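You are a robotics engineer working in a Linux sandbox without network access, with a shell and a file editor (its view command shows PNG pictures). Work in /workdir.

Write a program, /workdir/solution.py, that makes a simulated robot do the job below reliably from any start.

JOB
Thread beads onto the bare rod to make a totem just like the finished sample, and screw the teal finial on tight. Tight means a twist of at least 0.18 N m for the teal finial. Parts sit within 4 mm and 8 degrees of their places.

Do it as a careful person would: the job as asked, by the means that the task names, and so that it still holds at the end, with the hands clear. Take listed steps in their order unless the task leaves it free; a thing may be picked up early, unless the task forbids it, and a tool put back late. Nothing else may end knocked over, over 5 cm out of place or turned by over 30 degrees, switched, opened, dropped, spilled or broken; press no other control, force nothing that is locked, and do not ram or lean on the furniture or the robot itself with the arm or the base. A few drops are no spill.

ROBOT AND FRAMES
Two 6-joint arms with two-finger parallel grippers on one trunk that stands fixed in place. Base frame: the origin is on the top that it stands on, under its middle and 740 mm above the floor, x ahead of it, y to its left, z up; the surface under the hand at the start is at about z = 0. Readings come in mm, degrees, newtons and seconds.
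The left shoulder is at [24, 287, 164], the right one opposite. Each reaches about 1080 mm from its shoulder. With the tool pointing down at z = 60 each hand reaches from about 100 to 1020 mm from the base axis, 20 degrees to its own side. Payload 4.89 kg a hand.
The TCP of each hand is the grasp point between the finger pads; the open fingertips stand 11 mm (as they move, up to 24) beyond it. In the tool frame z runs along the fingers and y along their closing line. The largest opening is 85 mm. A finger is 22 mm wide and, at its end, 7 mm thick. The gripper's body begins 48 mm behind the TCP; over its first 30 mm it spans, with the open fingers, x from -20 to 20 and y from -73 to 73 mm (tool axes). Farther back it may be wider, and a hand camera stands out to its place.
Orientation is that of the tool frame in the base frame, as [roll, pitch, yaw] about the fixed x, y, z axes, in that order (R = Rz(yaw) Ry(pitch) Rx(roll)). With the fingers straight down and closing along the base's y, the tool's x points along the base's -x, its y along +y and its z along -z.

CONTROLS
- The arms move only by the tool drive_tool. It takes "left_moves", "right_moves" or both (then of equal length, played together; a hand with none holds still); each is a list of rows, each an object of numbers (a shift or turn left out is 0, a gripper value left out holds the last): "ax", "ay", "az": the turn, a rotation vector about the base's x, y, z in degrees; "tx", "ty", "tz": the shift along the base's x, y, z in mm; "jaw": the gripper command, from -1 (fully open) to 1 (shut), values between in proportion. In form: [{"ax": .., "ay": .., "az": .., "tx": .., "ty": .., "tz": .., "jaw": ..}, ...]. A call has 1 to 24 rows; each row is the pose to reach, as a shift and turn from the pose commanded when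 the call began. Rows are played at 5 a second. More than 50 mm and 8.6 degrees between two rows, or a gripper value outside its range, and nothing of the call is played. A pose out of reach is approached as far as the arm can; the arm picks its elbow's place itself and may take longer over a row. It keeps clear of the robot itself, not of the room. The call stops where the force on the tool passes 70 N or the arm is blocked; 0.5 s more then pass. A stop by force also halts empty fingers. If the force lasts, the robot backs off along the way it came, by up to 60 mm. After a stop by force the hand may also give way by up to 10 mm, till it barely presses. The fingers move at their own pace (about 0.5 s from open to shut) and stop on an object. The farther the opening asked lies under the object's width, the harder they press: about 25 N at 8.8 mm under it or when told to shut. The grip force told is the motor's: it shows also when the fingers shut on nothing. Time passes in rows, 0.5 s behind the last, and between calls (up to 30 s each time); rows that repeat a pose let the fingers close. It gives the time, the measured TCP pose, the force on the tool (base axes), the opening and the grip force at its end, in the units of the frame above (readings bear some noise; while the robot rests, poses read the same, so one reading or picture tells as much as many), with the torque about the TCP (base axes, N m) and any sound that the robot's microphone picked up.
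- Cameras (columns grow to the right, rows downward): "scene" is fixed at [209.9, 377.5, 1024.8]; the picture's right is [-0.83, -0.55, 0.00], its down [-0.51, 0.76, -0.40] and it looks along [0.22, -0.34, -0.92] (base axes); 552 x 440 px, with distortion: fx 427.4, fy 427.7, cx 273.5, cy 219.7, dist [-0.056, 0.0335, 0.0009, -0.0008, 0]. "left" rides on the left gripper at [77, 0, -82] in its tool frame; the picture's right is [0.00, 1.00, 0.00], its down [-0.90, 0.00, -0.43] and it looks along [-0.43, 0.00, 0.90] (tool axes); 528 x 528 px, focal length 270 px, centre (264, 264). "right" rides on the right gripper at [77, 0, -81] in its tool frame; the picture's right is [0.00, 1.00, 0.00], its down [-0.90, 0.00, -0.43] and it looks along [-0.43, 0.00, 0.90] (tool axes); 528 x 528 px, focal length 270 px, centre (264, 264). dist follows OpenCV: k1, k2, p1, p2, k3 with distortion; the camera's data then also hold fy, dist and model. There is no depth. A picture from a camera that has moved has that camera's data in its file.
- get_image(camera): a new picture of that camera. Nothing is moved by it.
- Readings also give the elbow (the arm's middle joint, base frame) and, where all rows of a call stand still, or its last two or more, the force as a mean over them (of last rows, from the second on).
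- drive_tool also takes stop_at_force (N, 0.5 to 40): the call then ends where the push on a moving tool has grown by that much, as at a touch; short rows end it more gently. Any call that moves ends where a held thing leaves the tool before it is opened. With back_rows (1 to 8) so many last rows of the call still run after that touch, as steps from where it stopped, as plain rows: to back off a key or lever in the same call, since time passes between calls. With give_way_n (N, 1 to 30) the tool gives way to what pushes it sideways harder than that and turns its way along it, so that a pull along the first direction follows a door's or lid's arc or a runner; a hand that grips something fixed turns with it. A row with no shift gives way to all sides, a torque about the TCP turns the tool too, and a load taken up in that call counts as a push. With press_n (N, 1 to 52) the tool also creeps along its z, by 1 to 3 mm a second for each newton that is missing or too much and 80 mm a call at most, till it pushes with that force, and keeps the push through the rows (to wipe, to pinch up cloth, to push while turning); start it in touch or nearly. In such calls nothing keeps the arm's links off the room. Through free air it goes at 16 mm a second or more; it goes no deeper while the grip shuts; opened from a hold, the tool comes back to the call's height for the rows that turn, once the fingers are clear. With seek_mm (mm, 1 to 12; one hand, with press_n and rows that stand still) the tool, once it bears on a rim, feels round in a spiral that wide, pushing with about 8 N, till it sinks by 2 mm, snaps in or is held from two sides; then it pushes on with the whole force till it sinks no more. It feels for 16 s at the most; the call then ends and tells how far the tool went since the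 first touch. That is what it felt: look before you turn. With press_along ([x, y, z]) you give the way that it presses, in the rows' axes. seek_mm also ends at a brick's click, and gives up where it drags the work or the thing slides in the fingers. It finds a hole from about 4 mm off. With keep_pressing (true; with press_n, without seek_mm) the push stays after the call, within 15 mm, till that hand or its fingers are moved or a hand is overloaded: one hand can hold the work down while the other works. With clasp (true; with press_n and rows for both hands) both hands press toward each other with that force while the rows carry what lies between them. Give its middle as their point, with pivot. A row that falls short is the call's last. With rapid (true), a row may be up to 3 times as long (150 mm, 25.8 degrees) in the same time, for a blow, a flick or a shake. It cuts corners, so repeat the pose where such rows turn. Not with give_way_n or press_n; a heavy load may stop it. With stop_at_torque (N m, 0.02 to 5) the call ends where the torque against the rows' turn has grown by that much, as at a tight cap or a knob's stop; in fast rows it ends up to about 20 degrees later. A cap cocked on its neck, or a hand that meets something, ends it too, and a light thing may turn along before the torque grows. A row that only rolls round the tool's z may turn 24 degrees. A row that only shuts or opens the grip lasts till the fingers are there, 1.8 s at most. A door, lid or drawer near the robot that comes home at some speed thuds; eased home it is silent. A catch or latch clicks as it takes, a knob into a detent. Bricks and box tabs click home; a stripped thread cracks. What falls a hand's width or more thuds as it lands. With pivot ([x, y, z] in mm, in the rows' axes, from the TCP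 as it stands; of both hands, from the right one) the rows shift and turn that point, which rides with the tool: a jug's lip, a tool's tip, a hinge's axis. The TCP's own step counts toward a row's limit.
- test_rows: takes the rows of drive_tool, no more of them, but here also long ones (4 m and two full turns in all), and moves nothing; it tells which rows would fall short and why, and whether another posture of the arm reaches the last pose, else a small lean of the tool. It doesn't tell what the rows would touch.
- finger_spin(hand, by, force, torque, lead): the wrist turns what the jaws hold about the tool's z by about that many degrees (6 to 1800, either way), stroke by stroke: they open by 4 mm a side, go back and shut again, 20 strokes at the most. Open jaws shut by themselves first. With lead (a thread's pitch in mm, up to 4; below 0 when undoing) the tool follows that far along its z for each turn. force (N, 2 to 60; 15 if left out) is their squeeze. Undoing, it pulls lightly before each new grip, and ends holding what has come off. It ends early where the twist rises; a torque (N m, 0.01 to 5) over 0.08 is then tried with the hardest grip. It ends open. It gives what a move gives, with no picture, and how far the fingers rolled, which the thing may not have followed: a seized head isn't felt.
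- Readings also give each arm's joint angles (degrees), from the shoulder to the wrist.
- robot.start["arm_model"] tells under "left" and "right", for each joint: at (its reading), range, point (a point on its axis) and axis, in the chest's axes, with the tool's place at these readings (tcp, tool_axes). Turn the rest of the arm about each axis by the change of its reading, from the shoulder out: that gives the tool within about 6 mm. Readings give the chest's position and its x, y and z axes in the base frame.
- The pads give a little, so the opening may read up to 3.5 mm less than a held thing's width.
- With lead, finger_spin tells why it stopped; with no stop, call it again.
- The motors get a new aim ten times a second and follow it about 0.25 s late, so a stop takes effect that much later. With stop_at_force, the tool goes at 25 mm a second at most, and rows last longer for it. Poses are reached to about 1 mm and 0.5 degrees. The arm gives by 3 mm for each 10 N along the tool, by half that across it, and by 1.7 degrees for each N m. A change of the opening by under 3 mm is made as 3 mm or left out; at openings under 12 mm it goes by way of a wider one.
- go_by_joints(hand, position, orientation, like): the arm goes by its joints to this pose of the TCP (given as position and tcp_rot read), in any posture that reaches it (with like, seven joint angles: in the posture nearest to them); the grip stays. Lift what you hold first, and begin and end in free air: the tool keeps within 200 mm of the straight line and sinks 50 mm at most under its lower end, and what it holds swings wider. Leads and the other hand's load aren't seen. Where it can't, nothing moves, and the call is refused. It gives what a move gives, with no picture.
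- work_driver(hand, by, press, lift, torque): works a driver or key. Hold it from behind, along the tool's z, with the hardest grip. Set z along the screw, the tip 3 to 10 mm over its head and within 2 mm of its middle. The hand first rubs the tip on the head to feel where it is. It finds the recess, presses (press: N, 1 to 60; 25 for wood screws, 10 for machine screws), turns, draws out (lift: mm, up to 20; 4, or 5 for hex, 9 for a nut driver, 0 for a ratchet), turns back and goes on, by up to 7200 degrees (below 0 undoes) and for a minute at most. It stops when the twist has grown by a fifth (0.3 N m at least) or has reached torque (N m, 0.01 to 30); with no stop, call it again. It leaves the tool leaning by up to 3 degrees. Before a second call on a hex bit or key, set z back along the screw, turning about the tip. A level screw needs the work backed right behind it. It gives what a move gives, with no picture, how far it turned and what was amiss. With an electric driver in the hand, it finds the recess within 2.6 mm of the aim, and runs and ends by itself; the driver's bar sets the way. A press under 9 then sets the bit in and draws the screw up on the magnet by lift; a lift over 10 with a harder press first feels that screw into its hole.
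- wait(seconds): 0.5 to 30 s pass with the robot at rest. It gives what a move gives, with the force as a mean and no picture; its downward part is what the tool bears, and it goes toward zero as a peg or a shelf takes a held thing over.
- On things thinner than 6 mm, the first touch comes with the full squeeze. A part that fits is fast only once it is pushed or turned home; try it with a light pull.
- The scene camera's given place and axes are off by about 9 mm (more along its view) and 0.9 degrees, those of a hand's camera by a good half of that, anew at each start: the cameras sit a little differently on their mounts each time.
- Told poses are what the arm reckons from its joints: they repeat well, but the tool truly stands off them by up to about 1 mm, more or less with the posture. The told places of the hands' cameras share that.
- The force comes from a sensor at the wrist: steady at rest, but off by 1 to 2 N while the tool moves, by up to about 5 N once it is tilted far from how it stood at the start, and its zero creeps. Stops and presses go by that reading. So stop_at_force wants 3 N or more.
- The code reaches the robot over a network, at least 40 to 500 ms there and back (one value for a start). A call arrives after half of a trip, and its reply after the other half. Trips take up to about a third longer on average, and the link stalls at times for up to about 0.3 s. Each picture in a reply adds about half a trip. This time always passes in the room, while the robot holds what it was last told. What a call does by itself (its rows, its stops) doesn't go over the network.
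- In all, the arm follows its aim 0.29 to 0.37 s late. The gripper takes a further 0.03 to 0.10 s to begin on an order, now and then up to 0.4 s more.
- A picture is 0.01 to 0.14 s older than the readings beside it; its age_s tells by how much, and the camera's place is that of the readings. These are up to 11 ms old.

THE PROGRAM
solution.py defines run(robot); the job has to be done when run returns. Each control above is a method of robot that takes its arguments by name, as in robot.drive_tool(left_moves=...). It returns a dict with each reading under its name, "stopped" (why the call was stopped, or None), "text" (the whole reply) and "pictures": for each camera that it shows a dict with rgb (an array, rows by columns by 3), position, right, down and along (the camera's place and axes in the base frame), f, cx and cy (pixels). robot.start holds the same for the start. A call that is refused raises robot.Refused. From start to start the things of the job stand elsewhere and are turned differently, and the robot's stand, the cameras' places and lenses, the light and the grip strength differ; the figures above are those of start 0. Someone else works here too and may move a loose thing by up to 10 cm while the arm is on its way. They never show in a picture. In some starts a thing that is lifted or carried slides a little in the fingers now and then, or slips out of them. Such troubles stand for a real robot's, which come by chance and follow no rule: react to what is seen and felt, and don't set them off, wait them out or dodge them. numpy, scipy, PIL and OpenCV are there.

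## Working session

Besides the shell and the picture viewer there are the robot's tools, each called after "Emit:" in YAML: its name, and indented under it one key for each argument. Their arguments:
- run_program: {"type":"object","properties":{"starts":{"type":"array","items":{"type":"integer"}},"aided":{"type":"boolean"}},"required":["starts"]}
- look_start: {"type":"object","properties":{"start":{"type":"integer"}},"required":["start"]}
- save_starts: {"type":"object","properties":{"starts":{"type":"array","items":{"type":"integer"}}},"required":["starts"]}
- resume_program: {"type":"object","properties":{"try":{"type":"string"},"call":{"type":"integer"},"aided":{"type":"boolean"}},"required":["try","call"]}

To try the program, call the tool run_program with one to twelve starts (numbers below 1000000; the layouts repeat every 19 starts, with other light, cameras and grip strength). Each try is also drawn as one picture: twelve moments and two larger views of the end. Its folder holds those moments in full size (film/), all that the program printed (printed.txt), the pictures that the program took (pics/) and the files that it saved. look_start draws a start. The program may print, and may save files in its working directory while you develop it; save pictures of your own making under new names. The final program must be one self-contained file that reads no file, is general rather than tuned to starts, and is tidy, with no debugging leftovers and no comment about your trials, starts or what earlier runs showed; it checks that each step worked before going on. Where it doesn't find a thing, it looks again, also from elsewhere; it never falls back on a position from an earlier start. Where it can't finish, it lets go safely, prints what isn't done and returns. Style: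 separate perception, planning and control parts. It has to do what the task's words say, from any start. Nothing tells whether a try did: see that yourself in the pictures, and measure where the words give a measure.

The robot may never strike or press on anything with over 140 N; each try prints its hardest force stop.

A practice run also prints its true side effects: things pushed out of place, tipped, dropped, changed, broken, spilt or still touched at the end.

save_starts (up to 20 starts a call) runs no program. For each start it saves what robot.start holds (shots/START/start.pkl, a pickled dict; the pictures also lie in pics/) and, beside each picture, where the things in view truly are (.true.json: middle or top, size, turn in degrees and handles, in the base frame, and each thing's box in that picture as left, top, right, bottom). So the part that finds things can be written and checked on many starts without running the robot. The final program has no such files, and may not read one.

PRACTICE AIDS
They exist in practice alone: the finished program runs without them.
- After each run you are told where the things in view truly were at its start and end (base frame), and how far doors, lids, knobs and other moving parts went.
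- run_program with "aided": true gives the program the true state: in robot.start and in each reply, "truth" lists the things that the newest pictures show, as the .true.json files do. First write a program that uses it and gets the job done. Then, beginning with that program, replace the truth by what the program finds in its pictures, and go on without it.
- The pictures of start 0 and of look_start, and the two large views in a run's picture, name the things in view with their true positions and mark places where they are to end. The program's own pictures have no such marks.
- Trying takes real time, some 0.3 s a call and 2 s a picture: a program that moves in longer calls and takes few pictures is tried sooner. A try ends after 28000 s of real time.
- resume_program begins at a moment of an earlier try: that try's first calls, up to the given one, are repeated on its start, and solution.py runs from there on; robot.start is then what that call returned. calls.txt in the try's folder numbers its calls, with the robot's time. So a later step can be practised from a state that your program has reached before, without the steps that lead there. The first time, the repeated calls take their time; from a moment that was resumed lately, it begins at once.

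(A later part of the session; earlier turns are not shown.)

Emit:
run_program:
  starts: [4,12]
  aided: true

```text
start 4: the program crashed; ended at 530 s after 251 calls; force stops 0; side effects: none; picture: runs/006_start4/film.png
truly, at the start (base frame, mm): totem foot middle [365.0, 74.0, 155.0], turned -90.0 degrees; blue disc bead middle [507.0, 261.0, 20.0], turned -63.0 degrees; white ring bead middle [486.0, 11.0, 19.0], turned -164.0 degrees; red drum bead middle [269.0, 28.0, 24.0], turned -178.0 degrees; green cone bead middle [172.0, -262.0, 12.0], turned 154.0 degrees; yellow ball bead middle [496.0, 377.0, 26.0], turned 34.0 degrees; white disc bead middle [378.0, -53.0, 20.0], turned -90.0 degrees; black ring bead middle [468.0, 188.0, 19.0], turned 101.0 degrees; green drum bead middle [458.0, -77.0, 24.0], turned -35.0 degrees; orange cone bead middle [365.0, 289.0, 24.0], turned -90.0 degrees; blue ball bead middle [299.0, -32.0, 26.0], turned -63.0 degrees; yellow disc bead middle [339.0, 203.0, 20.0], turned 149.0 degrees; red ring bead middle [503.0, -198.0, 19.0], turned -94.0 degrees; teal finial middle [365.0, -141.0, 36.0], turned 90.0 degrees; finished sample totem middle [634.0, -122.0, 177.0], turned -67.0 degrees; blue drum bead middle [265.0, -141.0, 24.0], turned -90.0 degrees
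truly, at the end (base frame, mm): totem foot middle [365.0, 74.0, 155.0], turned -90.0 degrees; blue disc bead middle [365.0, 73.0, 52.0], turned -95.0 degrees; white ring bead middle [365.0, 74.0, 66.0], turned -165.0 degrees; red drum bead middle [365.0, 74.0, 85.0], turned -158.0 degrees; green cone bead middle [365.0, 73.0, 109.0], turned -26.0 degrees; yellow ball bead middle [365.0, 73.0, 135.0], turned -5.0 degrees; white disc bead middle [365.0, 74.0, 157.0], turned -43.0 degrees; black ring bead middle [364.0, 74.0, 171.0], turned 87.0 degrees; green drum bead middle [365.0, 74.0, 190.0], turned -24.0 degrees; orange cone bead middle [364.0, 74.0, 214.0], turned -100.0 degrees; blue ball bead middle [365.0, 74.0, 240.0], turned -64.0 degrees; yellow disc bead middle [339.0, 203.0, 20.0], turned 149.0 degrees; red ring bead middle [503.0, -198.0, 19.0], turned -94.0 degrees; teal finial middle [365.0, -141.0, 36.0], turned 90.0 degrees; bead board middle [365.0, 74.0, 6.0], turned -90.0 degrees; blue drum bead middle [265.0, -141.0, 24.0], turned -90.0 degrees
8 []
  seated [364.0, 74.0, 214.0] 0 {'name': 'totem foot', 'centre': [365.0, 74.0, 155.0], 'size': [120.0, 120.0, 286.0], 'yaw': -90.0, 'tilt': 0, 'foot_top_z': [12.0, 298.0]}
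== blue ball [299. -32.  26.]
  grasps 152 0.2 0.3 right merit 11.9 held [ 2.   0.  14.2] [-0.63  0.   -0.78] z [-0.55  0.31 -0.78]
  go 3 legs 36 rows 1.1s right [286.9, -32.5, 113.9] stop None F [0.2 0.9 0.2] gap 62.6 t 498.8 []
  go 2 legs 30 rows 0.4s right [305.4, -36.0, 98.6] stop None F [-1.4 -0.7  0.3] gap 52.8 t 506.9 []
  down right [305.3, -35.6, 38.6] stop None F [-1.4 -1.   1.1] gap 52.8 t 510.1 []
  shut right [305.3, -35.7, 38.7] stop None F [-1.4 -1.   1.5] gap 38.5 t 512.0 []
  go 3 legs 15 rows 0.4s right [371.4, 69.9, 330.9] stop None F [-1.  -0.  -0.3] gap 38.5 t 518.1 []
  over [364.0, 74.0, 318.0] 0 [365.0, 74.0, 155.0]
  insert right [371.8, 69.7, 293.2] stop None F [-1.4 -0.1  0.4] gap 38.5 t 522.1 []
  slide right [371.2, 69.8, 257.1] stop None F [-1.2 -0.9  0.4] gap 38.5 t 524.8 []
  seat 252.3 right [371.5, 70.0, 252.6] stop stopped in row 8 (right hand): the force on the tool changed by as much as was asked; the commanded pose now lies on the row's line, as far along as t F [-1.6 -0.8  1.7] gap 38.5 t 527.0 []
  open right [371.5, 70.0, 252.6] stop None F [-1.7 -0.6  1.3] gap 52.5 t 528.3 []
  seated [365.0, 74.0, 240.0] 0 {'name': 'totem foot', 'centre': [365.0, 74.0, 155.0], 'size': [120.0, 120.0, 286.0], 'yaw': -90.0, 'tilt': 0, 'foot_top_z': [12.0, 298.0]}
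== yellow disc [339.  203.   19.5]
  grasps 110 0.3 0.3 right merit 7.8 held [ 7.   0.  15.7] [-0.63 -0.   -0.78] z [-0.62 -0.11 -0.78]
Traceback (most recent call last):
  File "solution.py", line 773, in run
    try: job(D)
         ~~~^^^
  File "solution.py", line 787, in job
    D.look(h,part.centre,170,45,'close',[g.pose.frame[:,2]],name=part.name)
    ~~~~~~^^^^^^^^^^^^^^^^^^^^^^^^^^^^^^^^^^^^^^^^^^^^^^^^^^^^^^^^^^^^^^^^^
  File "solution.py", line 754, in look
    s.go(h,v[0][1],settle=2); s.shot(h,tag,**kw)
    ~~~~^^^^^^^^^^^^^^^^^^^^
  File "solution.py", line 742, in go
    cs=s.P.route(h,goal,op,H.held[h],without); poses=[]
  File "solution.py", line 494, in route
    raise Trouble(f"no clear route for the {side} hand")
<run_path>.Trouble: no clear route for the right hand

start 12: the program crashed; ended at 331 s after 152 calls; force stops 0; side effects: none; picture: runs/006_start12/film.png
truly, at the start (base frame, mm): totem foot middle [324.0, 122.0, 155.0], turned -169.0 degrees; blue disc bead middle [406.0, 320.0, 20.0], turned -126.0 degrees; white ring bead middle [467.0, 163.0, 19.0], turned 178.0 degrees; red drum bead middle [155.0, 161.0, 12.0], turned -120.0 degrees; green cone bead middle [181.0, -110.0, 24.0], turned 0.0 degrees; yellow ball bead middle [283.0, 434.0, 26.0], turned 120.0 degrees; white disc bead middle [457.0, 9.0, 20.0], turned -20.0 degrees; black ring bead middle [468.0, 244.0, 19.0], turned -176.0 degrees; green drum bead middle [390.0, -30.0, 24.0], turned 166.0 degrees; orange cone bead middle [322.0, 326.0, 24.0], turned -163.0 degrees; blue ball bead middle [195.0, 68.0, 26.0], turned -146.0 degrees; yellow disc bead middle [320.0, 7.0, 20.0], turned 80.0 degrees; red ring bead middle [466.0, -174.0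, 19.0], turned -43.0 degrees; teal finial middle [339.0, -85.0, 36.0], turned 90.0 degrees; green ball bead middle [237.0, 345.0, 26.0], turned -90.0 degrees; finished sample totem middle [599.0, -67.0, 177.0], turned -83.0 degrees
truly, at the end (base frame, mm): totem foot middle [324.0, 122.0, 155.0], turned -169.0 degrees; blue disc bead middle [324.0, 122.0, 52.0], turned -137.0 degrees; white ring bead middle [324.0, 122.0, 66.0], turned 168.0 degrees; red drum bead middle [324.0, 122.0, 85.0], turned -101.0 degrees; green cone bead middle [324.0, 122.0, 109.0], turned 49.0 degrees; yellow ball bead middle [324.0, 121.0, 135.0], turned 49.0 degrees; white disc bead middle [325.0, 123.0, 157.0], turned 0.0 degrees; black ring bead middle [468.0, 244.0, 19.0], turned -176.0 degrees; green drum bead middle [390.0, -30.0, 24.0], turned 166.0 degrees; orange cone bead middle [322.0, 326.0, 24.0], turned -163.0 degrees; blue ball bead middle [195.0, 68.0, 26.0], turned -146.0 degrees; yellow disc bead middle [320.0, 7.0, 20.0], turned 80.0 degrees; red ring bead middle [466.0, -174.0, 19.0], turned -43.0 degrees; teal finial middle [339.0, -85.0, 36.0], turned 90.0 degrees; bead board middle [338.0, 130.0, 6.0], turned -90.0 degrees; blue drum bead middle [239.0, -85.0, 24.0], turned -90.0 degrees
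20.0, 120.0, 286.0], 'yaw': -169.0, 'tilt': 0, 'foot_top_z': [12.0, 298.0]}
== white disc [457.    9.   19.5]
  grasps 43 0.2 0.2 right merit 5.2 held [ 7.   0.  15.7] [-0.63 -0.   -0.78] z [ 0.62  0.11 -0.78]
  go 2 legs 24 rows 0.3s left [380.0, 429.8, 469.6] stop None F [ 0.5 -0.3 -0.2] gap 52.7 t 294.9 []
  go 2 legs 19 rows 0.2s right [456.7, -3.4, 106.8] stop None F [ 0.6 -0.2  0.2] gap 85.3 t 299.6 []
  go 2 legs 17 rows 0.3s right [451.7, 8.9, 95.6] stop None F [1.2 0.2 0.1] gap 69.4 t 304.4 []
  down right [452.2, 8.1, 35.9] stop None F [ 1.4 -0.2  0.5] gap 69.4 t 307.7 []
  shut right [452.1, 8.5, 36.1] stop None F [ 1.2 -0.   0.7] gap 55.8 t 309.1 []
  go 3 legs 16 rows 0.6s right [319.2, 120.3, 329.2] stop None F [ 1.   0.3 -0.8] gap 55.8 t 315.7 []
  over [324.0, 123.0, 312.0] 0 [324.0, 122.0, 155.0]
  insert right [319.4, 120.5, 304.0] stop None F [ 0.6  0.1 -0.6] gap 55.8 t 319.0 []
  slide right [319.7, 120.3, 178.0] stop None F [ 0.4  0.1 -0.2] gap 55.8 t 325.3 []
  seat 173.1 right [320.0, 120.2, 173.2] stop stopped in row 8 (right hand): the force on the tool changed by as much as was asked; the commanded pose now lies on the row's line, as far along as t F [-0.1  0.   0.1] gap 55.8 t 327.8 []
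  open right [320.0, 120.2, 173.2] stop None F [-0.1  0.1 -0.1] gap 69.7 t 329.1 []
  seated [325.0, 123.0, 157.0] 0 {'name': 'totem foot', 'centre': [324.0, 122.0, 155.0], 'size': [120.0, 120.0, 286.0], 'yaw': -169.0, 'tilt': 0, 'foot_top_z': [12.0, 298.0]}
== black ring [468. 244.  19.]
  grasps 99 0.2 0.2 right merit 7.5 held [ 7.  -0.  19.1] [-0.63  0.   -0.78] z [ 0.11  0.62 -0.78]
Traceback (most recent call last):
  File "solution.py", line 773, in run
    try: job(D)
         ~~~^^^
  File "solution.py", line 787, in job
    D.look(h,part.centre,170,45,'close',[g.pose.frame[:,2]],name=part.name)
    ~~~~~~^^^^^^^^^^^^^^^^^^^^^^^^^^^^^^^^^^^^^^^^^^^^^^^^^^^^^^^^^^^^^^^^^
  File "solution.py", line 754, in look
    s.go(h,v[0][1],settle=2); s.shot(h,tag,**kw)
    ~~~~^^^^^^^^^^^^^^^^^^^^
  File "solution.py", line 742, in go
    cs=s.P.route(h,goal,op,H.held[h],without); poses=[]
  File "solution.py", line 494, in route
    raise Trouble(f"no clear route for the {side} hand")
<run_path>.Trouble: no clear route for the right hand
```

```bash
cd /workdir && ls -la . src runs && cat src/a_base.py
```

```text
.:
total 148
drwxr-xr-x  9 agent agent  4096 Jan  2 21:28 .
drwxr-xr-x 22 root  root   4096 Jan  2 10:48 ..
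drwxr-xr-x  2 agent agent  4096 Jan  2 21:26 __pycache__
-rw-r--r--  1 agent agent  7528 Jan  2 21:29 aided_tail.py
-rw-r--r--  1 agent agent 27716 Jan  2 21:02 all.txt
-rw-r--r--  1 agent agent  3227 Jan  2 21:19 calib_test.py
-rw-r--r--  1 agent agent  1124 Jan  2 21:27 fake.py
-rw-r--r--  1 agent agent  2317 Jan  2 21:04 lib0.py
-rw-r--r--  1 agent agent  1839 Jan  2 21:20 meas.py
drwxr-xr-x  2 agent agent  4096 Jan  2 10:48 pics
drwxr-xr-x  9 agent agent  4096 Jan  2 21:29 runs
-rw-r--r--  1 agent agent   566 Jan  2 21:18 sheet.py
drwxr-xr-x 21 agent agent  4096 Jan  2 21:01 shots
-rw-r--r--  1 agent agent 41865 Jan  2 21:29 solution.py
drwxr-xr-x  2 agent agent  4096 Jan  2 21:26 src
drwxr-xr-x  3 agent agent  4096 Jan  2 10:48 start0
-rw-r--r--  1 agent agent   640 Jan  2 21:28 t2.py
-rw-r--r--  1 agent agent   637 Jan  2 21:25 t_kin.py
-rw-r--r--  1 agent agent  1363 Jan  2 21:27 t_plan.py
drwxr-xr-x  2 agent agent  4096 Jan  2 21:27 tmp

runs:
total 36
drwxr-xr-x 9 agent agent 4096 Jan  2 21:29 .
drwxr-xr-x 9 agent agent 4096 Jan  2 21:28 ..
drwxr-xr-x 4 agent agent 4096 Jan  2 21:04 002_start0
drwxr-xr-x 4 agent agent 4096 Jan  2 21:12 003_start0
drwxr-xr-x 4 agent agent 4096 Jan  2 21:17 004_start0
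drwxr-xr-x 4 agent agent 4096 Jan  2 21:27 005_start12
drwxr-xr-x 4 agent agent 4096 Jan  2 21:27 005_start4
drwxr-xr-x 4 agent agent 4096 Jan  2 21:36 006_start12
drwxr-xr-x 4 agent agent 4096 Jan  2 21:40 006_start4

src:
total 48
drwxr-xr-x 2 agent agent  4096 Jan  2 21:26 .
drwxr-xr-x 9 agent agent  4096 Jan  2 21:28 ..
-rw-r--r-- 1 agent agent  6669 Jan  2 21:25 a_base.py
-rw-r--r-- 1 agent agent 23532 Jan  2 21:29 c_plan.py
-rw-r--r-- 1 agent agent  4136 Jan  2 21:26 d_hands.py
"""Thread beads onto the bare rod to copy the sample totem, then screw the finial on tight.

Lengths are in mm, angles in degrees and forces in N; places are in the robot's base frame.
The file has four parts: the kit and shared geometry, perception, planning and control.
"""
import itertools
from dataclasses import dataclass, field, replace

import cv2
import numpy as np
from scipy.optimize import least_squares
from scipy.spatial.transform import Rotation

# =====================================================================================
# The kit and shared geometry
# =====================================================================================

UP = np.array([0.0, 0.0, 1.0])
SIDES = ("left", "right")


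@dataclass(frozen=True)
class Shape:
    """A turned part: its outline as (radius, height) corners and the height to grip it at."""
    name: str
    outline: tuple
    grip_height: float
    reversible: bool = True

    @property
    def radius(self):
        return max(r for r, _ in self.outline)

    @property
    def height(self):
        return self.outline[-1][1]


DISC = Shape("disc", ((24.0, 0), (28.1, 3.5), (28.1, 11.5), (24.0, 15)), 7.5)
RING = Shape("ring", ((17.2, 0), (19.7, 2.5), (19.7, 11.5), (17.2, 14)), 7.0)
DRUM = Shape("drum", ((13.5, 0), (15.1, 1.6), (15.1, 22.4), (13.5, 24)), 12.0)
BALL = Shape("ball", ((11.5, 0), (17.5, 4.0), (19.5, 9.0), (19.5, 19.0), (17.5, 24.0), (11.5, 28)), 14.0)
CONE = Shape("cone", ((23.3, 0), (24.6, 1.3), (24.6, 9.0), (11.0, 24)), 5.5, False)
FINIAL = Shape("finial", ((12.0, 0), (16.1, 5.0), (16.1, 22.0), (11.3, 34.0), (2.0, 47)), 13.5, False)
FOOT = Shape("foot", ((58.0, 0), (60.0, 2.0), (60.0, 14.0), (26.0, 32)), 0.0, False)
BEAD_SHAPES = (DISC, RING, DRUM, BALL, CONE)
HOLE_RADIUS = 5.2
ROD_RADIUS = 3.9
ROD_HEIGHT = 286.0
BOARD_SIZE = np.array([320.0, 740.0, 12.0])
FINIAL_COLOUR = "teal"


def unit(v):
    return v / np.linalg.norm(v, axis=-1, keepdims=True)


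def turn(rotation_vector):
    """The matrix (or matrices) of a rotation vector in degrees."""
    return Rotation.from_rotvec(rotation_vector, degrees=True).as_matrix()


def turn_between(start, end):
    """The rotation vector that takes one frame to another."""
    return Rotation.from_matrix(end @ np.swapaxes(start, -1, -2)).as_rotvec(degrees=True)


def angle_between(a, b):
    return np.degrees(np.arccos(np.clip(np.sum(unit(a) * unit(b), axis=-1), -1, 1)))


def shortest_turn(a, b):
    """The smallest rotation that takes direction a to direction b."""
    return Rotation.align_vectors([b], [a])[0].as_matrix()


def cross_axes(axis):
    """Two directions square to an axis; the first points as far down as it can."""
    first = axis * axis[2] - UP
    first = unit(first) if np.linalg.norm(first) > 1e-3 else np.array([1.0, 0.0, 0.0])
    first = unit(first - axis * (first @ axis))
    return first, np.cross(axis, first)


def heading(degrees):
    """The level direction (or directions) at an angle from the base's x."""
    angle = np.radians(degrees)
    return np.stack([np.cos(angle), np.sin(angle), np.zeros_like(angle)], axis=-1)


def grid(*values):
    return np.array(list(itertools.product(*values)), dtype=float)


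@dataclass(frozen=True, eq=False)
class Pose:
    """A place and a frame, whose columns are its axes."""
    place: np.ndarray
    frame: np.ndarray

    def shifted(self, shift):
        return Pose(self.place + shift, self.frame)


@dataclass(eq=False)
class Part:
    """A bead, the finial or a foot; its axis runs from its underside to its top."""
    colour: str
    shape: Shape
    centre: np.ndarray
    axis: np.ndarray

    @property
    def kind(self):
        return self.colour, self.shape

    @property
    def name(self):
        return f"{self.colour} {self.shape.name}"

    @property
    def tilt(self):
        return float(angle_between(self.axis, UP))

    def at_height(self, height):
        return self.centre + self.axis * (height - self.shape.height / 2)

    def circle(self, radius, height, count):
        first, second = cross_axes(self.axis)
        ring = heading(np.arange(count) * 360.0 / count)
        return self.at_height(height) + radius * (ring[:, :1] * first + ring[:, 1:2] * second)

    def surface(self, count=48):
        return np.concatenate([self.circle(r, h, count) for r, h in self.shape.outline])

    def relative_to(self, pose):
        return replace(self, centre=(self.centre - pose.place) @ pose.frame, axis=self.axis @ pose.frame)

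    def carried_by(self, pose):
        return replace(self, centre=pose.place + pose.frame @ self.centre, axis=pose.frame @ self.axis)


def standing(colour, shape, place, level):
    """A part that stands upright on a surface at the given level."""
    return Part(colour, shape, np.array([place[0], place[1], level + shape.height / 2]), UP)


@dataclass
class Board:
    centre: np.ndarray
    yaw: float

    def beyond_edges(self, points):
        """How far points lie outside the two pairs of edges, seen from above."""
        axes = heading(np.array([self.yaw, self.yaw + 90.0]))[:, :2]
        return np.abs((points[..., :2] - self.centre) @ axes.T) - BOARD_SIZE[:2] / 2

    def level(self, points):
        """The height of what lies under points: the board or the table."""
        return np.where(self.beyond_edges(points).max(axis=-1) < 0, BOARD_SIZE[2], 0.0)

    def distance(self, points):
        """The signed distance from points to the board and the table."""
        edges = self.beyond_edges(points)
        x, y, z = edges[..., 0], edges[..., 1], points[..., 2] - BOARD_SIZE[2]
        outside = np.sqrt(np.maximum(x, 0) ** 2 + np.maximum(y, 0) ** 2 + np.maximum(z, 0) ** 2)
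        return np.minimum(outside + np.minimum(np.maximum(np.maximum(x, y), z), 0), points[..., 2])


@dataclass
class Scene:
    """What is known of the table."""
    board: Board = None
    foot: Part = None
    sample: np.ndarray = None
    loose: list = field(default_factory=list)
    stack: list = field(default_factory=list)
    clutter: list = field(default_factory=list)

    @property
    def rod_tip(self):
        return self.foot.at_height(ROD_HEIGHT)

    @property
    def stack_top(self):
        return self.foot.at_height(FOOT.height + sum(shape.height for _, shape in self.stack))

    def threaded(self):
        """The beads on the rod, as parts."""
        levels = self.foot.at_height(FOOT.height)[2] + np.cumsum([0] + [s.height for _, s in self.stack])
        return [standing(*kind, self.foot.centre, level) for kind, level in zip(self.stack, levels)]


class Trouble(Exception):
    """A step did not work; the message says what was seen or felt."""
```

```bash
cd /workdir && cat src/c_plan.py
```

```text
# =====================================================================================
# Planning: kinematics, clearance, grasps and routes
# =====================================================================================

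FULL_OPENING = 85.0
PAD_HALF_WIDTH = 11.0
GRIP_SLACK = 13.0
HOVER = 60.0
ABOVE_ROD = 7.0
BACK_OFF = 65.0
TALLEST = 365.0
UPRIGHT_LEANS = (0, 12, 25, 39, 44, 48, -20, -40, -52, -57, -61)
THREADING_LEAN = 39.0


def fingertip(opening):
    """How far the fingertips stand beyond the TCP; the fingers swing on 57 mm links."""
    return np.sqrt(57.15 ** 2 - (opening / 2 - 5.0) ** 2) - 32.1


def tool_frames(axis, forward, lean):
    """Tool frames that come down on an axis, leaning toward forward with the camera underneath."""
    angle = np.radians(np.asarray(lean, dtype=float))[..., None]
    z = -axis * np.cos(angle) + forward * np.sin(angle)
    x = -forward * np.cos(angle) - axis * np.sin(angle)
    return np.stack([x, np.cross(z, x), z], axis=-1)


def hand_outline(opening):
    """Points on the hand in the tool frame, each with the distance it has to keep."""
    tip, half = fingertip(opening), opening / 2
    rim = heading(np.arange(0, 360, 30)) * 38 - 99 * UP
    mirrored = [
        (grid((-11, 0, 11), (half, half + 7), (tip,)), 0.6),
        (grid((-11, 0, 11), (half, half + 13), (tip - 7, tip - 18, tip - 32)), 1.5),
        (grid((-15, 0, 15), (half + 14, half + 32), (tip - 44,)), 3.0),
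        (grid((-20, 20), (half + 12,), (tip - 52,)), 3.0),
        (grid((-14, 14), (half / 2 + 52,), (tip / 2 - 56,)), 4.0),
        (grid((-20, 20), (48, 71), (-70, -98)), 4.0),
        (grid((-20, 0, 20), (8, 26), (-48,)), 3.0),
    ]
    groups = mirrored + [(points * [1, -1, 1], keep) for points, keep in mirrored] + [
        (grid((-54,), (-17, -8, 0, 8, 17), (-81, -118)), 4.0),
        (np.array([(x, y, z) for x, z in ((89, -82), (99, -103), (65, -94)) for y in (-14, 0, 14)]), 4.0),
        (rim, 4.0),
        (grid((0,), (0,), np.arange(-125, -276, -25)), 48.0),
    ]
    return (np.concatenate([points for points, _ in groups]),
            np.concatenate([np.full(len(points), keep) for points, keep in groups]))


def segment_distance(points, start, end):
    """Distances from n sets of points to n line segments."""
    along = (end - start)[:, None]
    offset = points - start[:, None]
    share = np.clip(np.sum(offset * along, axis=-1) / np.sum(along * along, axis=-1), 0, 1)
    return np.linalg.norm(offset - share[..., None] * along, axis=-1)


def cylinder_distance(points, cylinders):
    """The signed distance from points to the nearest of the cylinders (start, end, radius)."""
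    flat = points.reshape(-1, 3).astype(np.float32)
    nearest = np.full(len(flat), 1e3, dtype=np.float32)
    for start, end, radius in cylinders:
        near = np.flatnonzero(flat[:, 2] < max(start[2], end[2]) + radius + 110)
        offset = flat[near] - np.float32((start + end) / 2)
        along = offset @ np.float32(unit(end - start))
        side = np.sqrt(np.maximum(np.einsum("ij,ij->i", offset, offset) - along ** 2, 0)) - radius
        cap = np.abs(along) - np.float32(np.linalg.norm(end - start) / 2)
        distance = np.hypot(np.maximum(side, 0), np.maximum(cap, 0)) + np.minimum(np.maximum(side, cap), 0)
        nearest[near] = np.minimum(nearest[near], distance)
    return nearest.reshape(points.shape[:-1])


def cylinder_round(part, margin):
    return part.at_height(0), part.at_height(part.shape.height), part.shape.radius + margin


class Arm:
    """Closed-form kinematics of one six-joint arm in its elbow-up posture."""
    UPPER, FORE, WRIST, TOOL = 425.0, 392.0, 100.0, 242.0
    UPPER_OFFSET, FORE_OFFSET, WRIST_OFFSET = 138.0, 7.0, 134.0
    MOVING = [0, 1, 3, 4, 5, 6]

    def __init__(self, model, chest):
        self.base = np.array(model["point"][0]) + chest
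        self.mirror = np.sign(model["axis"][0][2])
        self.limits = np.array(model["range"])[self.MOVING] + [6.0, -6.0]
        self.limits[4] = 24.0, 156.0

    def skeleton(self, joints):
        """The arm's joint centres, its TCP and its tool frame, for n sets of joint angles."""
        q = np.radians(joints).T[..., None]
        out = heading(self.mirror * joints[:, 0])
        inward = self.mirror * np.cross(UP, out)

        def raised(angle):
            return out * np.sin(angle) + UP * np.cos(angle)

        shoulder = self.base + self.UPPER_OFFSET * inward
        upper_end = shoulder + self.UPPER * raised(q[1])
        elbow = upper_end - (self.UPPER_OFFSET - self.FORE_OFFSET) * inward
        fore_end = elbow + self.FORE * raised(q[1] + q[2])
        bend = fore_end + (self.WRIST_OFFSET - self.FORE_OFFSET) * inward
        link = raised(np.pi / 2 + q[1] + q[2] - q[3])
        wrist = bend + self.WRIST * link
        z = raised(np.pi + q[1] + q[2] - q[3]) * np.sin(q[4]) + inward * np.cos(q[4])
        x = -link * np.cos(q[5]) - self.mirror * np.cross(z, link) * np.sin(q[5])
        return dict(shoulder=shoulder, upper_end=upper_end, elbow=elbow, fore_end=fore_end, bend=bend,
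                    wrist=wrist, tcp=wrist + self.TOOL * z, frame=np.stack([x, np.cross(z, x), z], axis=-1))

    def pose(self, joints):
        bones = self.skeleton(joints[None])
        return Pose(bones["tcp"][0], bones["frame"][0])

    def solve(self, places, frames):
        """Joint angles for n poses, and which of them lie well within reach."""
        x, z = frames[..., 0], frames[..., 2]
        wrist = places - self.TOOL * z - self.base
        offset = self.WRIST_OFFSET / np.hypot(wrist[:, 0], wrist[:, 1])
        bearing = np.degrees(np.arctan2(wrist[:, 1], wrist[:, 0]) - self.mirror * np.arcsin(np.minimum(offset, 1)))
        out = heading(bearing)
        left = np.cross(UP, out)
        link = unit(np.cross(z, left) + 1e-9)
        reach = wrist - self.WRIST * link
        radial, rise = np.sum(reach * out, axis=1), reach[:, 2]
        bent = (radial ** 2 + rise ** 2 - self.UPPER ** 2 - self.FORE ** 2) / (2 * self.UPPER * self.FORE)
        elbow = np.arccos(np.clip(bent, -1, 1))
        lift = np.arctan2(radial, rise) - np.arctan2(self.FORE * np.sin(elbow), self.UPPER + self.FORE * np.cos(elbow))
        pitch = np.pi / 2 + lift + elbow - np.arctan2(np.sum(link * out, axis=1), link[:, 2])
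        swing = np.arccos(np.clip(self.mirror * np.sum(z * left, axis=1), -1, 1))
        roll = self.mirror * np.arctan2(np.sum(np.cross(x, link) * z, axis=1), -np.sum(link * x, axis=1))
        joints = np.column_stack([self.mirror * bearing, np.degrees([lift, elbow, pitch, swing, roll]).T])
        joints[:, 3] = (joints[:, 3] + 76) % 360 - 76
        inside = np.all((joints >= self.limits[:, 0]) & (joints <= self.limits[:, 1]), axis=1)
        return joints, inside & (offset < 0.75) & (bent < 0.94)

    def links(self, bones):
        """The links from the base to the wrist as (starts, ends, radius)."""
        base = np.broadcast_to(self.base, bones["tcp"].shape)
        inward = unit(bones["shoulder"] - base)
        return [(base * [1, 1, 0], base, 75.0),
                (base, bones["shoulder"] + 20 * inward, 64.0),
                (bones["shoulder"], bones["upper_end"], 56.0),
                (bones["upper_end"] + 20 * inward, bones["elbow"], 60.0),
                (bones["elbow"], bones["fore_end"], 42.0),
                (bones["fore_end"] - 28 * inward, bones["bend"], 43.0),
                (bones["bend"] - 28 * unit(bones["wrist"] - bones["bend"]), bones["wrist"], 43.0)]


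@dataclass(eq=False)
class Grasp:
    """Where a hand shuts on a part, and how the part then lies in the tool frame."""
    side: str
    pose: Pose
    held: Part
    opening: float
    merit: float


class Planner:
    """Chooses poses and routes that keep clear of the scene and of the robot itself."""
    MAST = [(np.array([-160.0, 0, 65]), np.array([72.0, 0, 65]), 54.0),
            (np.array([0.0, 0, 0]), np.array([0.0, 0, 60]), 54.0),
            (np.array([0.0, 0, 100]), np.array([-160.0, 0, 850]), 28.0)]
    LINK_MARGIN = 10.0
    SELF_MARGIN = 16.0
    TRAVEL_MARGIN = 14.0

    def __init__(self, start, scene, joints):
        self.arms = {side: Arm(start["arm_model"][side], start["chest position"]) for side in SIDES}
        self.scene = scene
        self.joints = joints
        self.resting = joints
        self.random = np.random.default_rng(0)

    def rest_pose(self, side):
        outward = -self.arms[side].mirror
        return Pose(np.array([380.0, outward * 430, 470]), tool_frames(UP, heading(-outward * 15), 0))

    # ---- clearance

    def things(self, without=None):
        """What stands on the table, as cylinders."""
        scene = self.scene
        if scene.foot is None or scene.sample is None:
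            return [(np.array([530.0, y, 0]), np.array([530.0, y, TALLEST]), 290.0) for y in range(-400, 401, 200)]
        foot, sample = scene.foot, np.append(scene.sample, 0.0)
        cylinders = [(foot.at_height(0), foot.at_height(20), FOOT.radius + 2),
                     (foot.at_height(0), foot.at_height(27), 48.0),
                     (foot.at_height(0), foot.at_height(FOOT.height), 36.0),
                     (foot.at_height(0), scene.rod_tip, ROD_RADIUS),
                     (sample, sample + 70 * UP, 102.0),
                     (sample, sample + TALLEST * UP, 38.0)]
        cylinders += [cylinder_round(bead, 1.0) for bead in scene.threaded()]
        cylinders += [cylinder_round(part, 2.5) for part in scene.loose if part is not without]
        return cylinders + scene.clutter + self.MAST

    def other_arm(self, side):
        """The other arm in its resting place, as cylinders."""
        other = SIDES[1 - SIDES.index(side)]
        arm = self.arms[other]
        bones = arm.skeleton(self.resting[other][None])
        links = arm.links(bones) + [(bones["wrist"], bones["tcp"], 50.0)]
        cylinders = [(a[0] - r * unit(b[0] - a[0]), b[0] + r * unit(b[0] - a[0]), r + 20) for a, b, r in links]
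        z = bones["frame"][0, :, 2]
        return cylinders + [(bones["tcp"][0] - 130 * z, bones["tcp"][0] + 40 * z, 115.0)]

    def clearance(self, side, joints, opening, held=None, without=None):
        """Spare room to the ground and to everything else, for n sets of joint angles."""
        arm = self.arms[side]
        bones = arm.skeleton(joints)
        outline, keep = hand_outline(opening)
        if held is not None:
            surface = held.surface(8)
            outline, keep = np.concatenate([outline, surface]), np.append(keep, np.zeros(len(surface)))
        hand = bones["tcp"][:, None] + outline @ bones["frame"].transpose(0, 2, 1)
        links = arm.links(bones)
        own = [segment_distance(hand, a, b) - keep - r for a, b, r in links[:3] + links[4:5]]
        points, keeps = [hand], [keep]
        for (a, b, radius), count in zip(links[2:], (9, 4, 13, 6, 5)):
            points.append(a[:, None] + np.linspace(0, 1, count)[:, None] * (b - a)[:, None])
            keeps.append(np.full(count, radius + self.LINK_MARGIN))
        wrist = np.concatenate(points[-2:], axis=1)
        own += [segment_distance(wrist, a, b) - links[-1][2] - r for a, b, r in links[:3]]
        points, keep = np.concatenate(points, axis=1), np.concatenate(keeps)
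        room = cylinder_distance(points, self.things(without) + self.other_arm(side)) - keep
        if self.scene.sample is not None:
            room = np.minimum(room, self.scene.sample[0] + 75 - points[..., 0] - keep)
        ground = points[..., 2] if self.scene.board is None else self.scene.board.distance(points)
        own_room = np.concatenate(own, axis=1).min(axis=1) - self.SELF_MARGIN
        return (ground - keep).min(axis=1), np.minimum(room.min(axis=1), own_room)

    def sweep(self, side, places, frames, shifts, opening, without=None):
        """For n poses, each visited at the given shifts: its joints and its least room (or -inf)."""
        arm, count = self.arms[side], len(places)
        room, first = np.full(count, np.inf), None
        for shift in shifts:
            joints, reached = arm.solve(places + shift, frames)
            first = joints if first is None else first
            room[~reached | (np.abs(joints[:, 5] - first[:, 5]) > 90)] = -np.inf
            alive = np.flatnonzero(room >= 0)
            if len(alive):
                ground, things = self.clearance(side, joints[alive], opening, without=without)
                room[alive] = np.minimum(room[alive], np.where((ground >= 0) & (things >= 0), things, -np.inf))
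        return first, room

    def strain(self, side, joints):
        """A cost for long joint travel and for awkward postures."""
        travel = np.abs(joints - self.joints[side]) @ [1.0, 1.0, 0.5, 0.4, 0.6, 0.5]
        awkward = (np.maximum(np.abs(joints[:, 4] - 90) - 35, 0) + np.maximum(joints[:, 2] - 135, 0)
                   + np.maximum(50 - joints[:, 2], 0) + 0.3 * np.maximum(np.abs(joints[:, 5]) - 140, 0))
        return travel / 60 + awkward / 6

    # ---- routes

    def leg(self, side, start, end, step):
        """Joint angles from start to end, spaced so that the hand moves about one step each time."""
        probe = self.arms[side].skeleton(np.linspace(start, end, 9))
        length = np.linalg.norm(np.diff(probe["tcp"], axis=0), axis=1).max() * 8
        angle = np.linalg.norm(turn_between(probe["frame"][:-1], probe["frame"][1:]), axis=1).max() * 8
        return np.linspace(start, end, int(np.ceil(max(length / step, angle / (step * 0.175), 1))) + 1)

    def route(self, side, goal, opening, held=None, without=None):
        """The corners, as joint angles, of a clear route from where the arm is to a pose."""
        arm, start = self.arms[side], self.joints[side]
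        end = arm.solve(goal.place[None], goal.frame[None])[0][0]

        def room(joints):
            return np.minimum(*self.clearance(side, joints, opening, held, without))

        def is_clear(a, b):
            steps = self.leg(side, a, b, 12.0)
            gone = np.arange(len(steps)) * 3.0
            needed = np.minimum(self.TRAVEL_MARGIN, np.minimum(
                room(a[None]) - 1 + gone * (a is start) + 99 * (a is not start),
                room(b[None]) - 1 + gone[::-1] * (b is end) + 99 * (b is not end)))
            return bool(np.all(room(steps) >= needed))

        if is_clear(start, end):
            return [start, end]
        exits, entries = self.stopovers(side, start), self.stopovers(side, end)
        exits = [start] + [q for q in exits[room(exits) > self.TRAVEL_MARGIN] if is_clear(start, q)]
        entries = [end] + [q for q in entries[room(entries) > self.TRAVEL_MARGIN] if is_clear(q, end)]
        routes = [[start] + [q for q in (a, b) if q is not start and q is not end] + [end]
                  for a in exits for b in entries]
        routes.sort(key=lambda corners: self.route_length(side, corners))
        for corners in routes[1:150]:
            if all(is_clear(a, b) for a, b in zip(corners, corners[1:])):
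                return corners
        detours = self.random.uniform([-40, -35, 50, 20, 60, -120], [70, 25, 120, 130, 120, 120], (80, 6))
        for via in detours[room(detours) > 40]:
            first = next((a for a in exits[::-1] if is_clear(a, via)), None)
            last = next((b for b in entries[::-1] if is_clear(via, b)), None) if first is not None else None
            if last is not None:
                return [start] + [q for q in (first, via, last) if q is not start and q is not end] + [end]
        raise Trouble(f"no clear route for the {side} hand")

    def stopovers(self, side, joints):
        """Joint angles for poses above and behind a given one, from near to far."""
        arm = self.arms[side]
        pose = arm.pose(joints)
        back = -pose.frame[:, 2] * [1, 1, 0]
        back = unit(back) if np.linalg.norm(back) > 0.2 else unit((arm.base - pose.place) * [1, 1, 0])
        rises = [rise for rise in (40, 110, 220, 330, 420) if pose.place[2] + rise < 520]
        shifts = [60 * back, 120 * back + 30 * UP] + [rise * UP + away * back for rise in rises for away in (0, 80)]
        places = pose.place + np.array(shifts)
        found, reached = arm.solve(places, np.broadcast_to(pose.frame, (len(places), 3, 3)))
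        return np.concatenate([found[reached], joints[None]])

    def route_length(self, side, corners):
        corners = np.array(corners)
        places = self.arms[side].skeleton(corners)["tcp"]
        return np.linalg.norm(np.diff(places, axis=0), axis=1).sum() + 60 * len(corners)

    # ---- places to look from

    def viewpoints(self, side, target, distance, slant, lens, unlike=(), held=None, opening=FULL_OPENING):
        """Poses, best first, whose camera sees a point at a slant from the vertical, over the fingers."""
        yaws, scales, slants = grid(np.arange(-180, 180, 15), (1.0, 1.3, 1.7), (slant, slant * 0.6)).T
        sight = tool_frames(UP, heading(yaws), slants)[..., 2]
        frames = tool_frames(UP, heading(yaws), slants - 15)
        eyes = target - sight * (distance * scales)[:, None]
        places = eyes - frames @ lens
        joints, reached = self.arms[side].solve(places, frames)
        room = np.minimum(*self.clearance(side, joints, opening, held))
        line = target + (eyes - target)[:, None] * np.linspace(0.2, 1, 30)[:, None]
        blockers = [c for c in self.things() if cylinder_distance(target[None], [c])[0] > 8]
        open_view = cylinder_distance(line, blockers).min(axis=1)
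        cost = self.strain(side, joints) + 8 * (scales - 1) + 3 * (slants != slant) + np.maximum(22 - open_view, 0) / 3
        for direction in unlike:
            cost += np.maximum(55 - angle_between(sight, direction), 0) / 5
        order = [i for i in np.argsort(cost) if reached[i] and room[i] > self.TRAVEL_MARGIN + 6]
        return [(cost[i], Pose(places[i], frames[i])) for i in order[:4]]

    # ---- grasps

    def grasps(self, part, leans, preferred):
        """Clear grasps of a loose part at the given leans from its axis, best first."""
        found = []
        for sign in (1, -1) if part.shape.reversible else (1,):
            facing = replace(part, axis=sign * part.axis)
            first, second = cross_axes(facing.axis)
            around, lean = grid(np.arange(0, 360, 10), leans).T
            forward = heading(around)[:, :1] * first + heading(around)[:, 1:2] * second
            frames = tool_frames(facing.axis, forward, lean)
            usable = (frames[:, 2, 2] < -0.42) & (np.abs(frames[:, 2, 1]) < (0.55 if part.tilt < 45 else 0.2))
            if usable.any():
                found += self.placed_grasps(part, facing, frames[usable], np.abs(lean[usable] - preferred) / 12)
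        return sorted(found, key=lambda grasp: -grasp.merit)

    def placed_grasps(self, part, facing, frames, cost):
        """Sets the pads as far over the part as the ground and its underside allow."""
        width = 2 * part.shape.radius
        tip = fingertip(width)
        across, depth = grid(np.arange(-8, 8.1, 1), np.arange(2.5, 11, 0.5)).T
        offsets = np.column_stack([across, np.zeros_like(across), tip - depth])
        corners = grid((-PAD_HALF_WIDTH, 0, PAD_HALF_WIDTH), np.outer((-1, 1), (width / 2, width / 2 + 7)).ravel(), (tip,))
        grip = facing.at_height(part.shape.grip_height)
        places = grip - offsets @ frames.transpose(0, 2, 1)
        tips = places[:, :, None] + (corners @ frames.transpose(0, 2, 1))[:, None]
        free = ((self.scene.board.distance(tips).min(axis=-1) > 1.3)
                & (((tips - facing.at_height(0)) @ facing.axis).min(axis=-1) > 1.2))
        cover = np.minimum(PAD_HALF_WIDTH - np.abs(across), depth)
        best = np.argmax(np.where(free, cover + 0.05 * (depth - np.abs(across)), -1), axis=1)
        rows = np.flatnonzero(free[np.arange(len(frames)), best])
        places, frames, cover, cost = places[rows, best[rows]], frames[rows], cover[best[rows]], cost[rows]
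        found = []
        for side, slack in itertools.product(SIDES, (GRIP_SLACK, GRIP_SLACK / 2)):
            if len(rows) == 0 or (slack < GRIP_SLACK and sum(grasp.side == side for grasp in found) > 5):
                continue
            rises = np.outer((0, 12, 28, HOVER), UP)
            joints, room = self.sweep(side, places, frames, rises, width + slack, without=part)
            merit = (np.minimum(room, 14) / 2.5 + np.minimum(cover, 7) - cost - self.strain(side, joints)
                     - 4 * (slack < GRIP_SLACK) - 6 * np.abs(frames[:, 2, 1]))
            for i in np.flatnonzero(room >= 0):
                pose = Pose(places[i], frames[i])
                found.append(Grasp(side, pose, facing.relative_to(pose), width + slack, merit[i]))
        return found

    # ---- places to bring a held part to

    def deliveries(self, side, held, centre, axis, rises, without=None):
        """Clear tool poses, best first, that set a held part down with the given centre and axis."""
        yaws = np.arange(-180.0, 180.0, 10.0)
        frames = turn(np.outer(yaws, UP)) @ shortest_turn(held.axis, axis)
        return self.clear_deliveries(side, held, centre, frames, rises, without)

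    def clear_deliveries(self, side, held, centre, frames, rises, without):
        places = centre - frames @ held.centre
        width = 2 * held.shape.radius
        away = -frames[:, :, 2]
        _, room = self.sweep(side, places, frames, [BACK_OFF * away * share for share in (0, 0.3, 0.6, 1)],
                             width + GRIP_SLACK, without)
        alive = np.flatnonzero(room >= 0)
        if len(alive) == 0:
            return []
        places, frames = places[alive], frames[alive]
        joints, room = self.sweep(side, places, frames, np.outer(rises[::-1], UP), width, without)
        low_joints = self.arms[side].solve(places, frames)[0]
        spare = self.clearance(side, self.arms[side].solve(places + 14 * UP, frames)[0], width, without=without)[1]
        merit = np.minimum(spare, 6) - (self.strain(side, joints) + self.strain(side, low_joints))
        return [Pose(places[i], frames[i]) for i in np.argsort(-merit) if room[i] >= 0]

    def seatings(self, side, held, without=None):
        """Tool poses with a held bead down on the stack, reached along the rod from over its tip."""
        seat = self.scene.stack_top
        travel = self.scene.rod_tip[2] + ABOVE_ROD + 15 - seat[2]
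        rises = np.linspace(0, travel, int(travel // 22) + 2)
        return self.deliveries(side, held, seat + held.shape.height / 2 * UP, UP, rises, without)

    def free_spots(self, near, without):
        """Roomy places on the board, best first."""
        board = self.scene.board
        local = grid(np.arange(-120, 121, 20), np.arange(-330, 331, 20), (0,))
        spots = local @ turn(board.yaw * UP).T + np.append(board.centre, BOARD_SIZE[2])
        room = cylinder_distance(spots + 5 * UP, self.things(without))
        tall = [np.linalg.norm(spots[:, :2] - place, axis=1) for place in (self.scene.foot.centre[:2], self.scene.sample)]
        cramped = [np.linalg.norm((spots - arm.base)[:, :2], axis=1) for arm in self.arms.values()]
        merit = (np.minimum(room, 90) + 0.3 * np.minimum(np.minimum(*tall), 220)
                 + 0.3 * np.minimum(np.minimum(*cramped), 380) - 0.08 * np.linalg.norm(spots - near, axis=1))
        chosen = []
        for i in np.argsort(-merit):
            if room[i] > 40 and all(np.linalg.norm(spots[i] - spot) > 70 for spot in chosen):
                chosen.append(spots[i])
        return chosen[:5]
```

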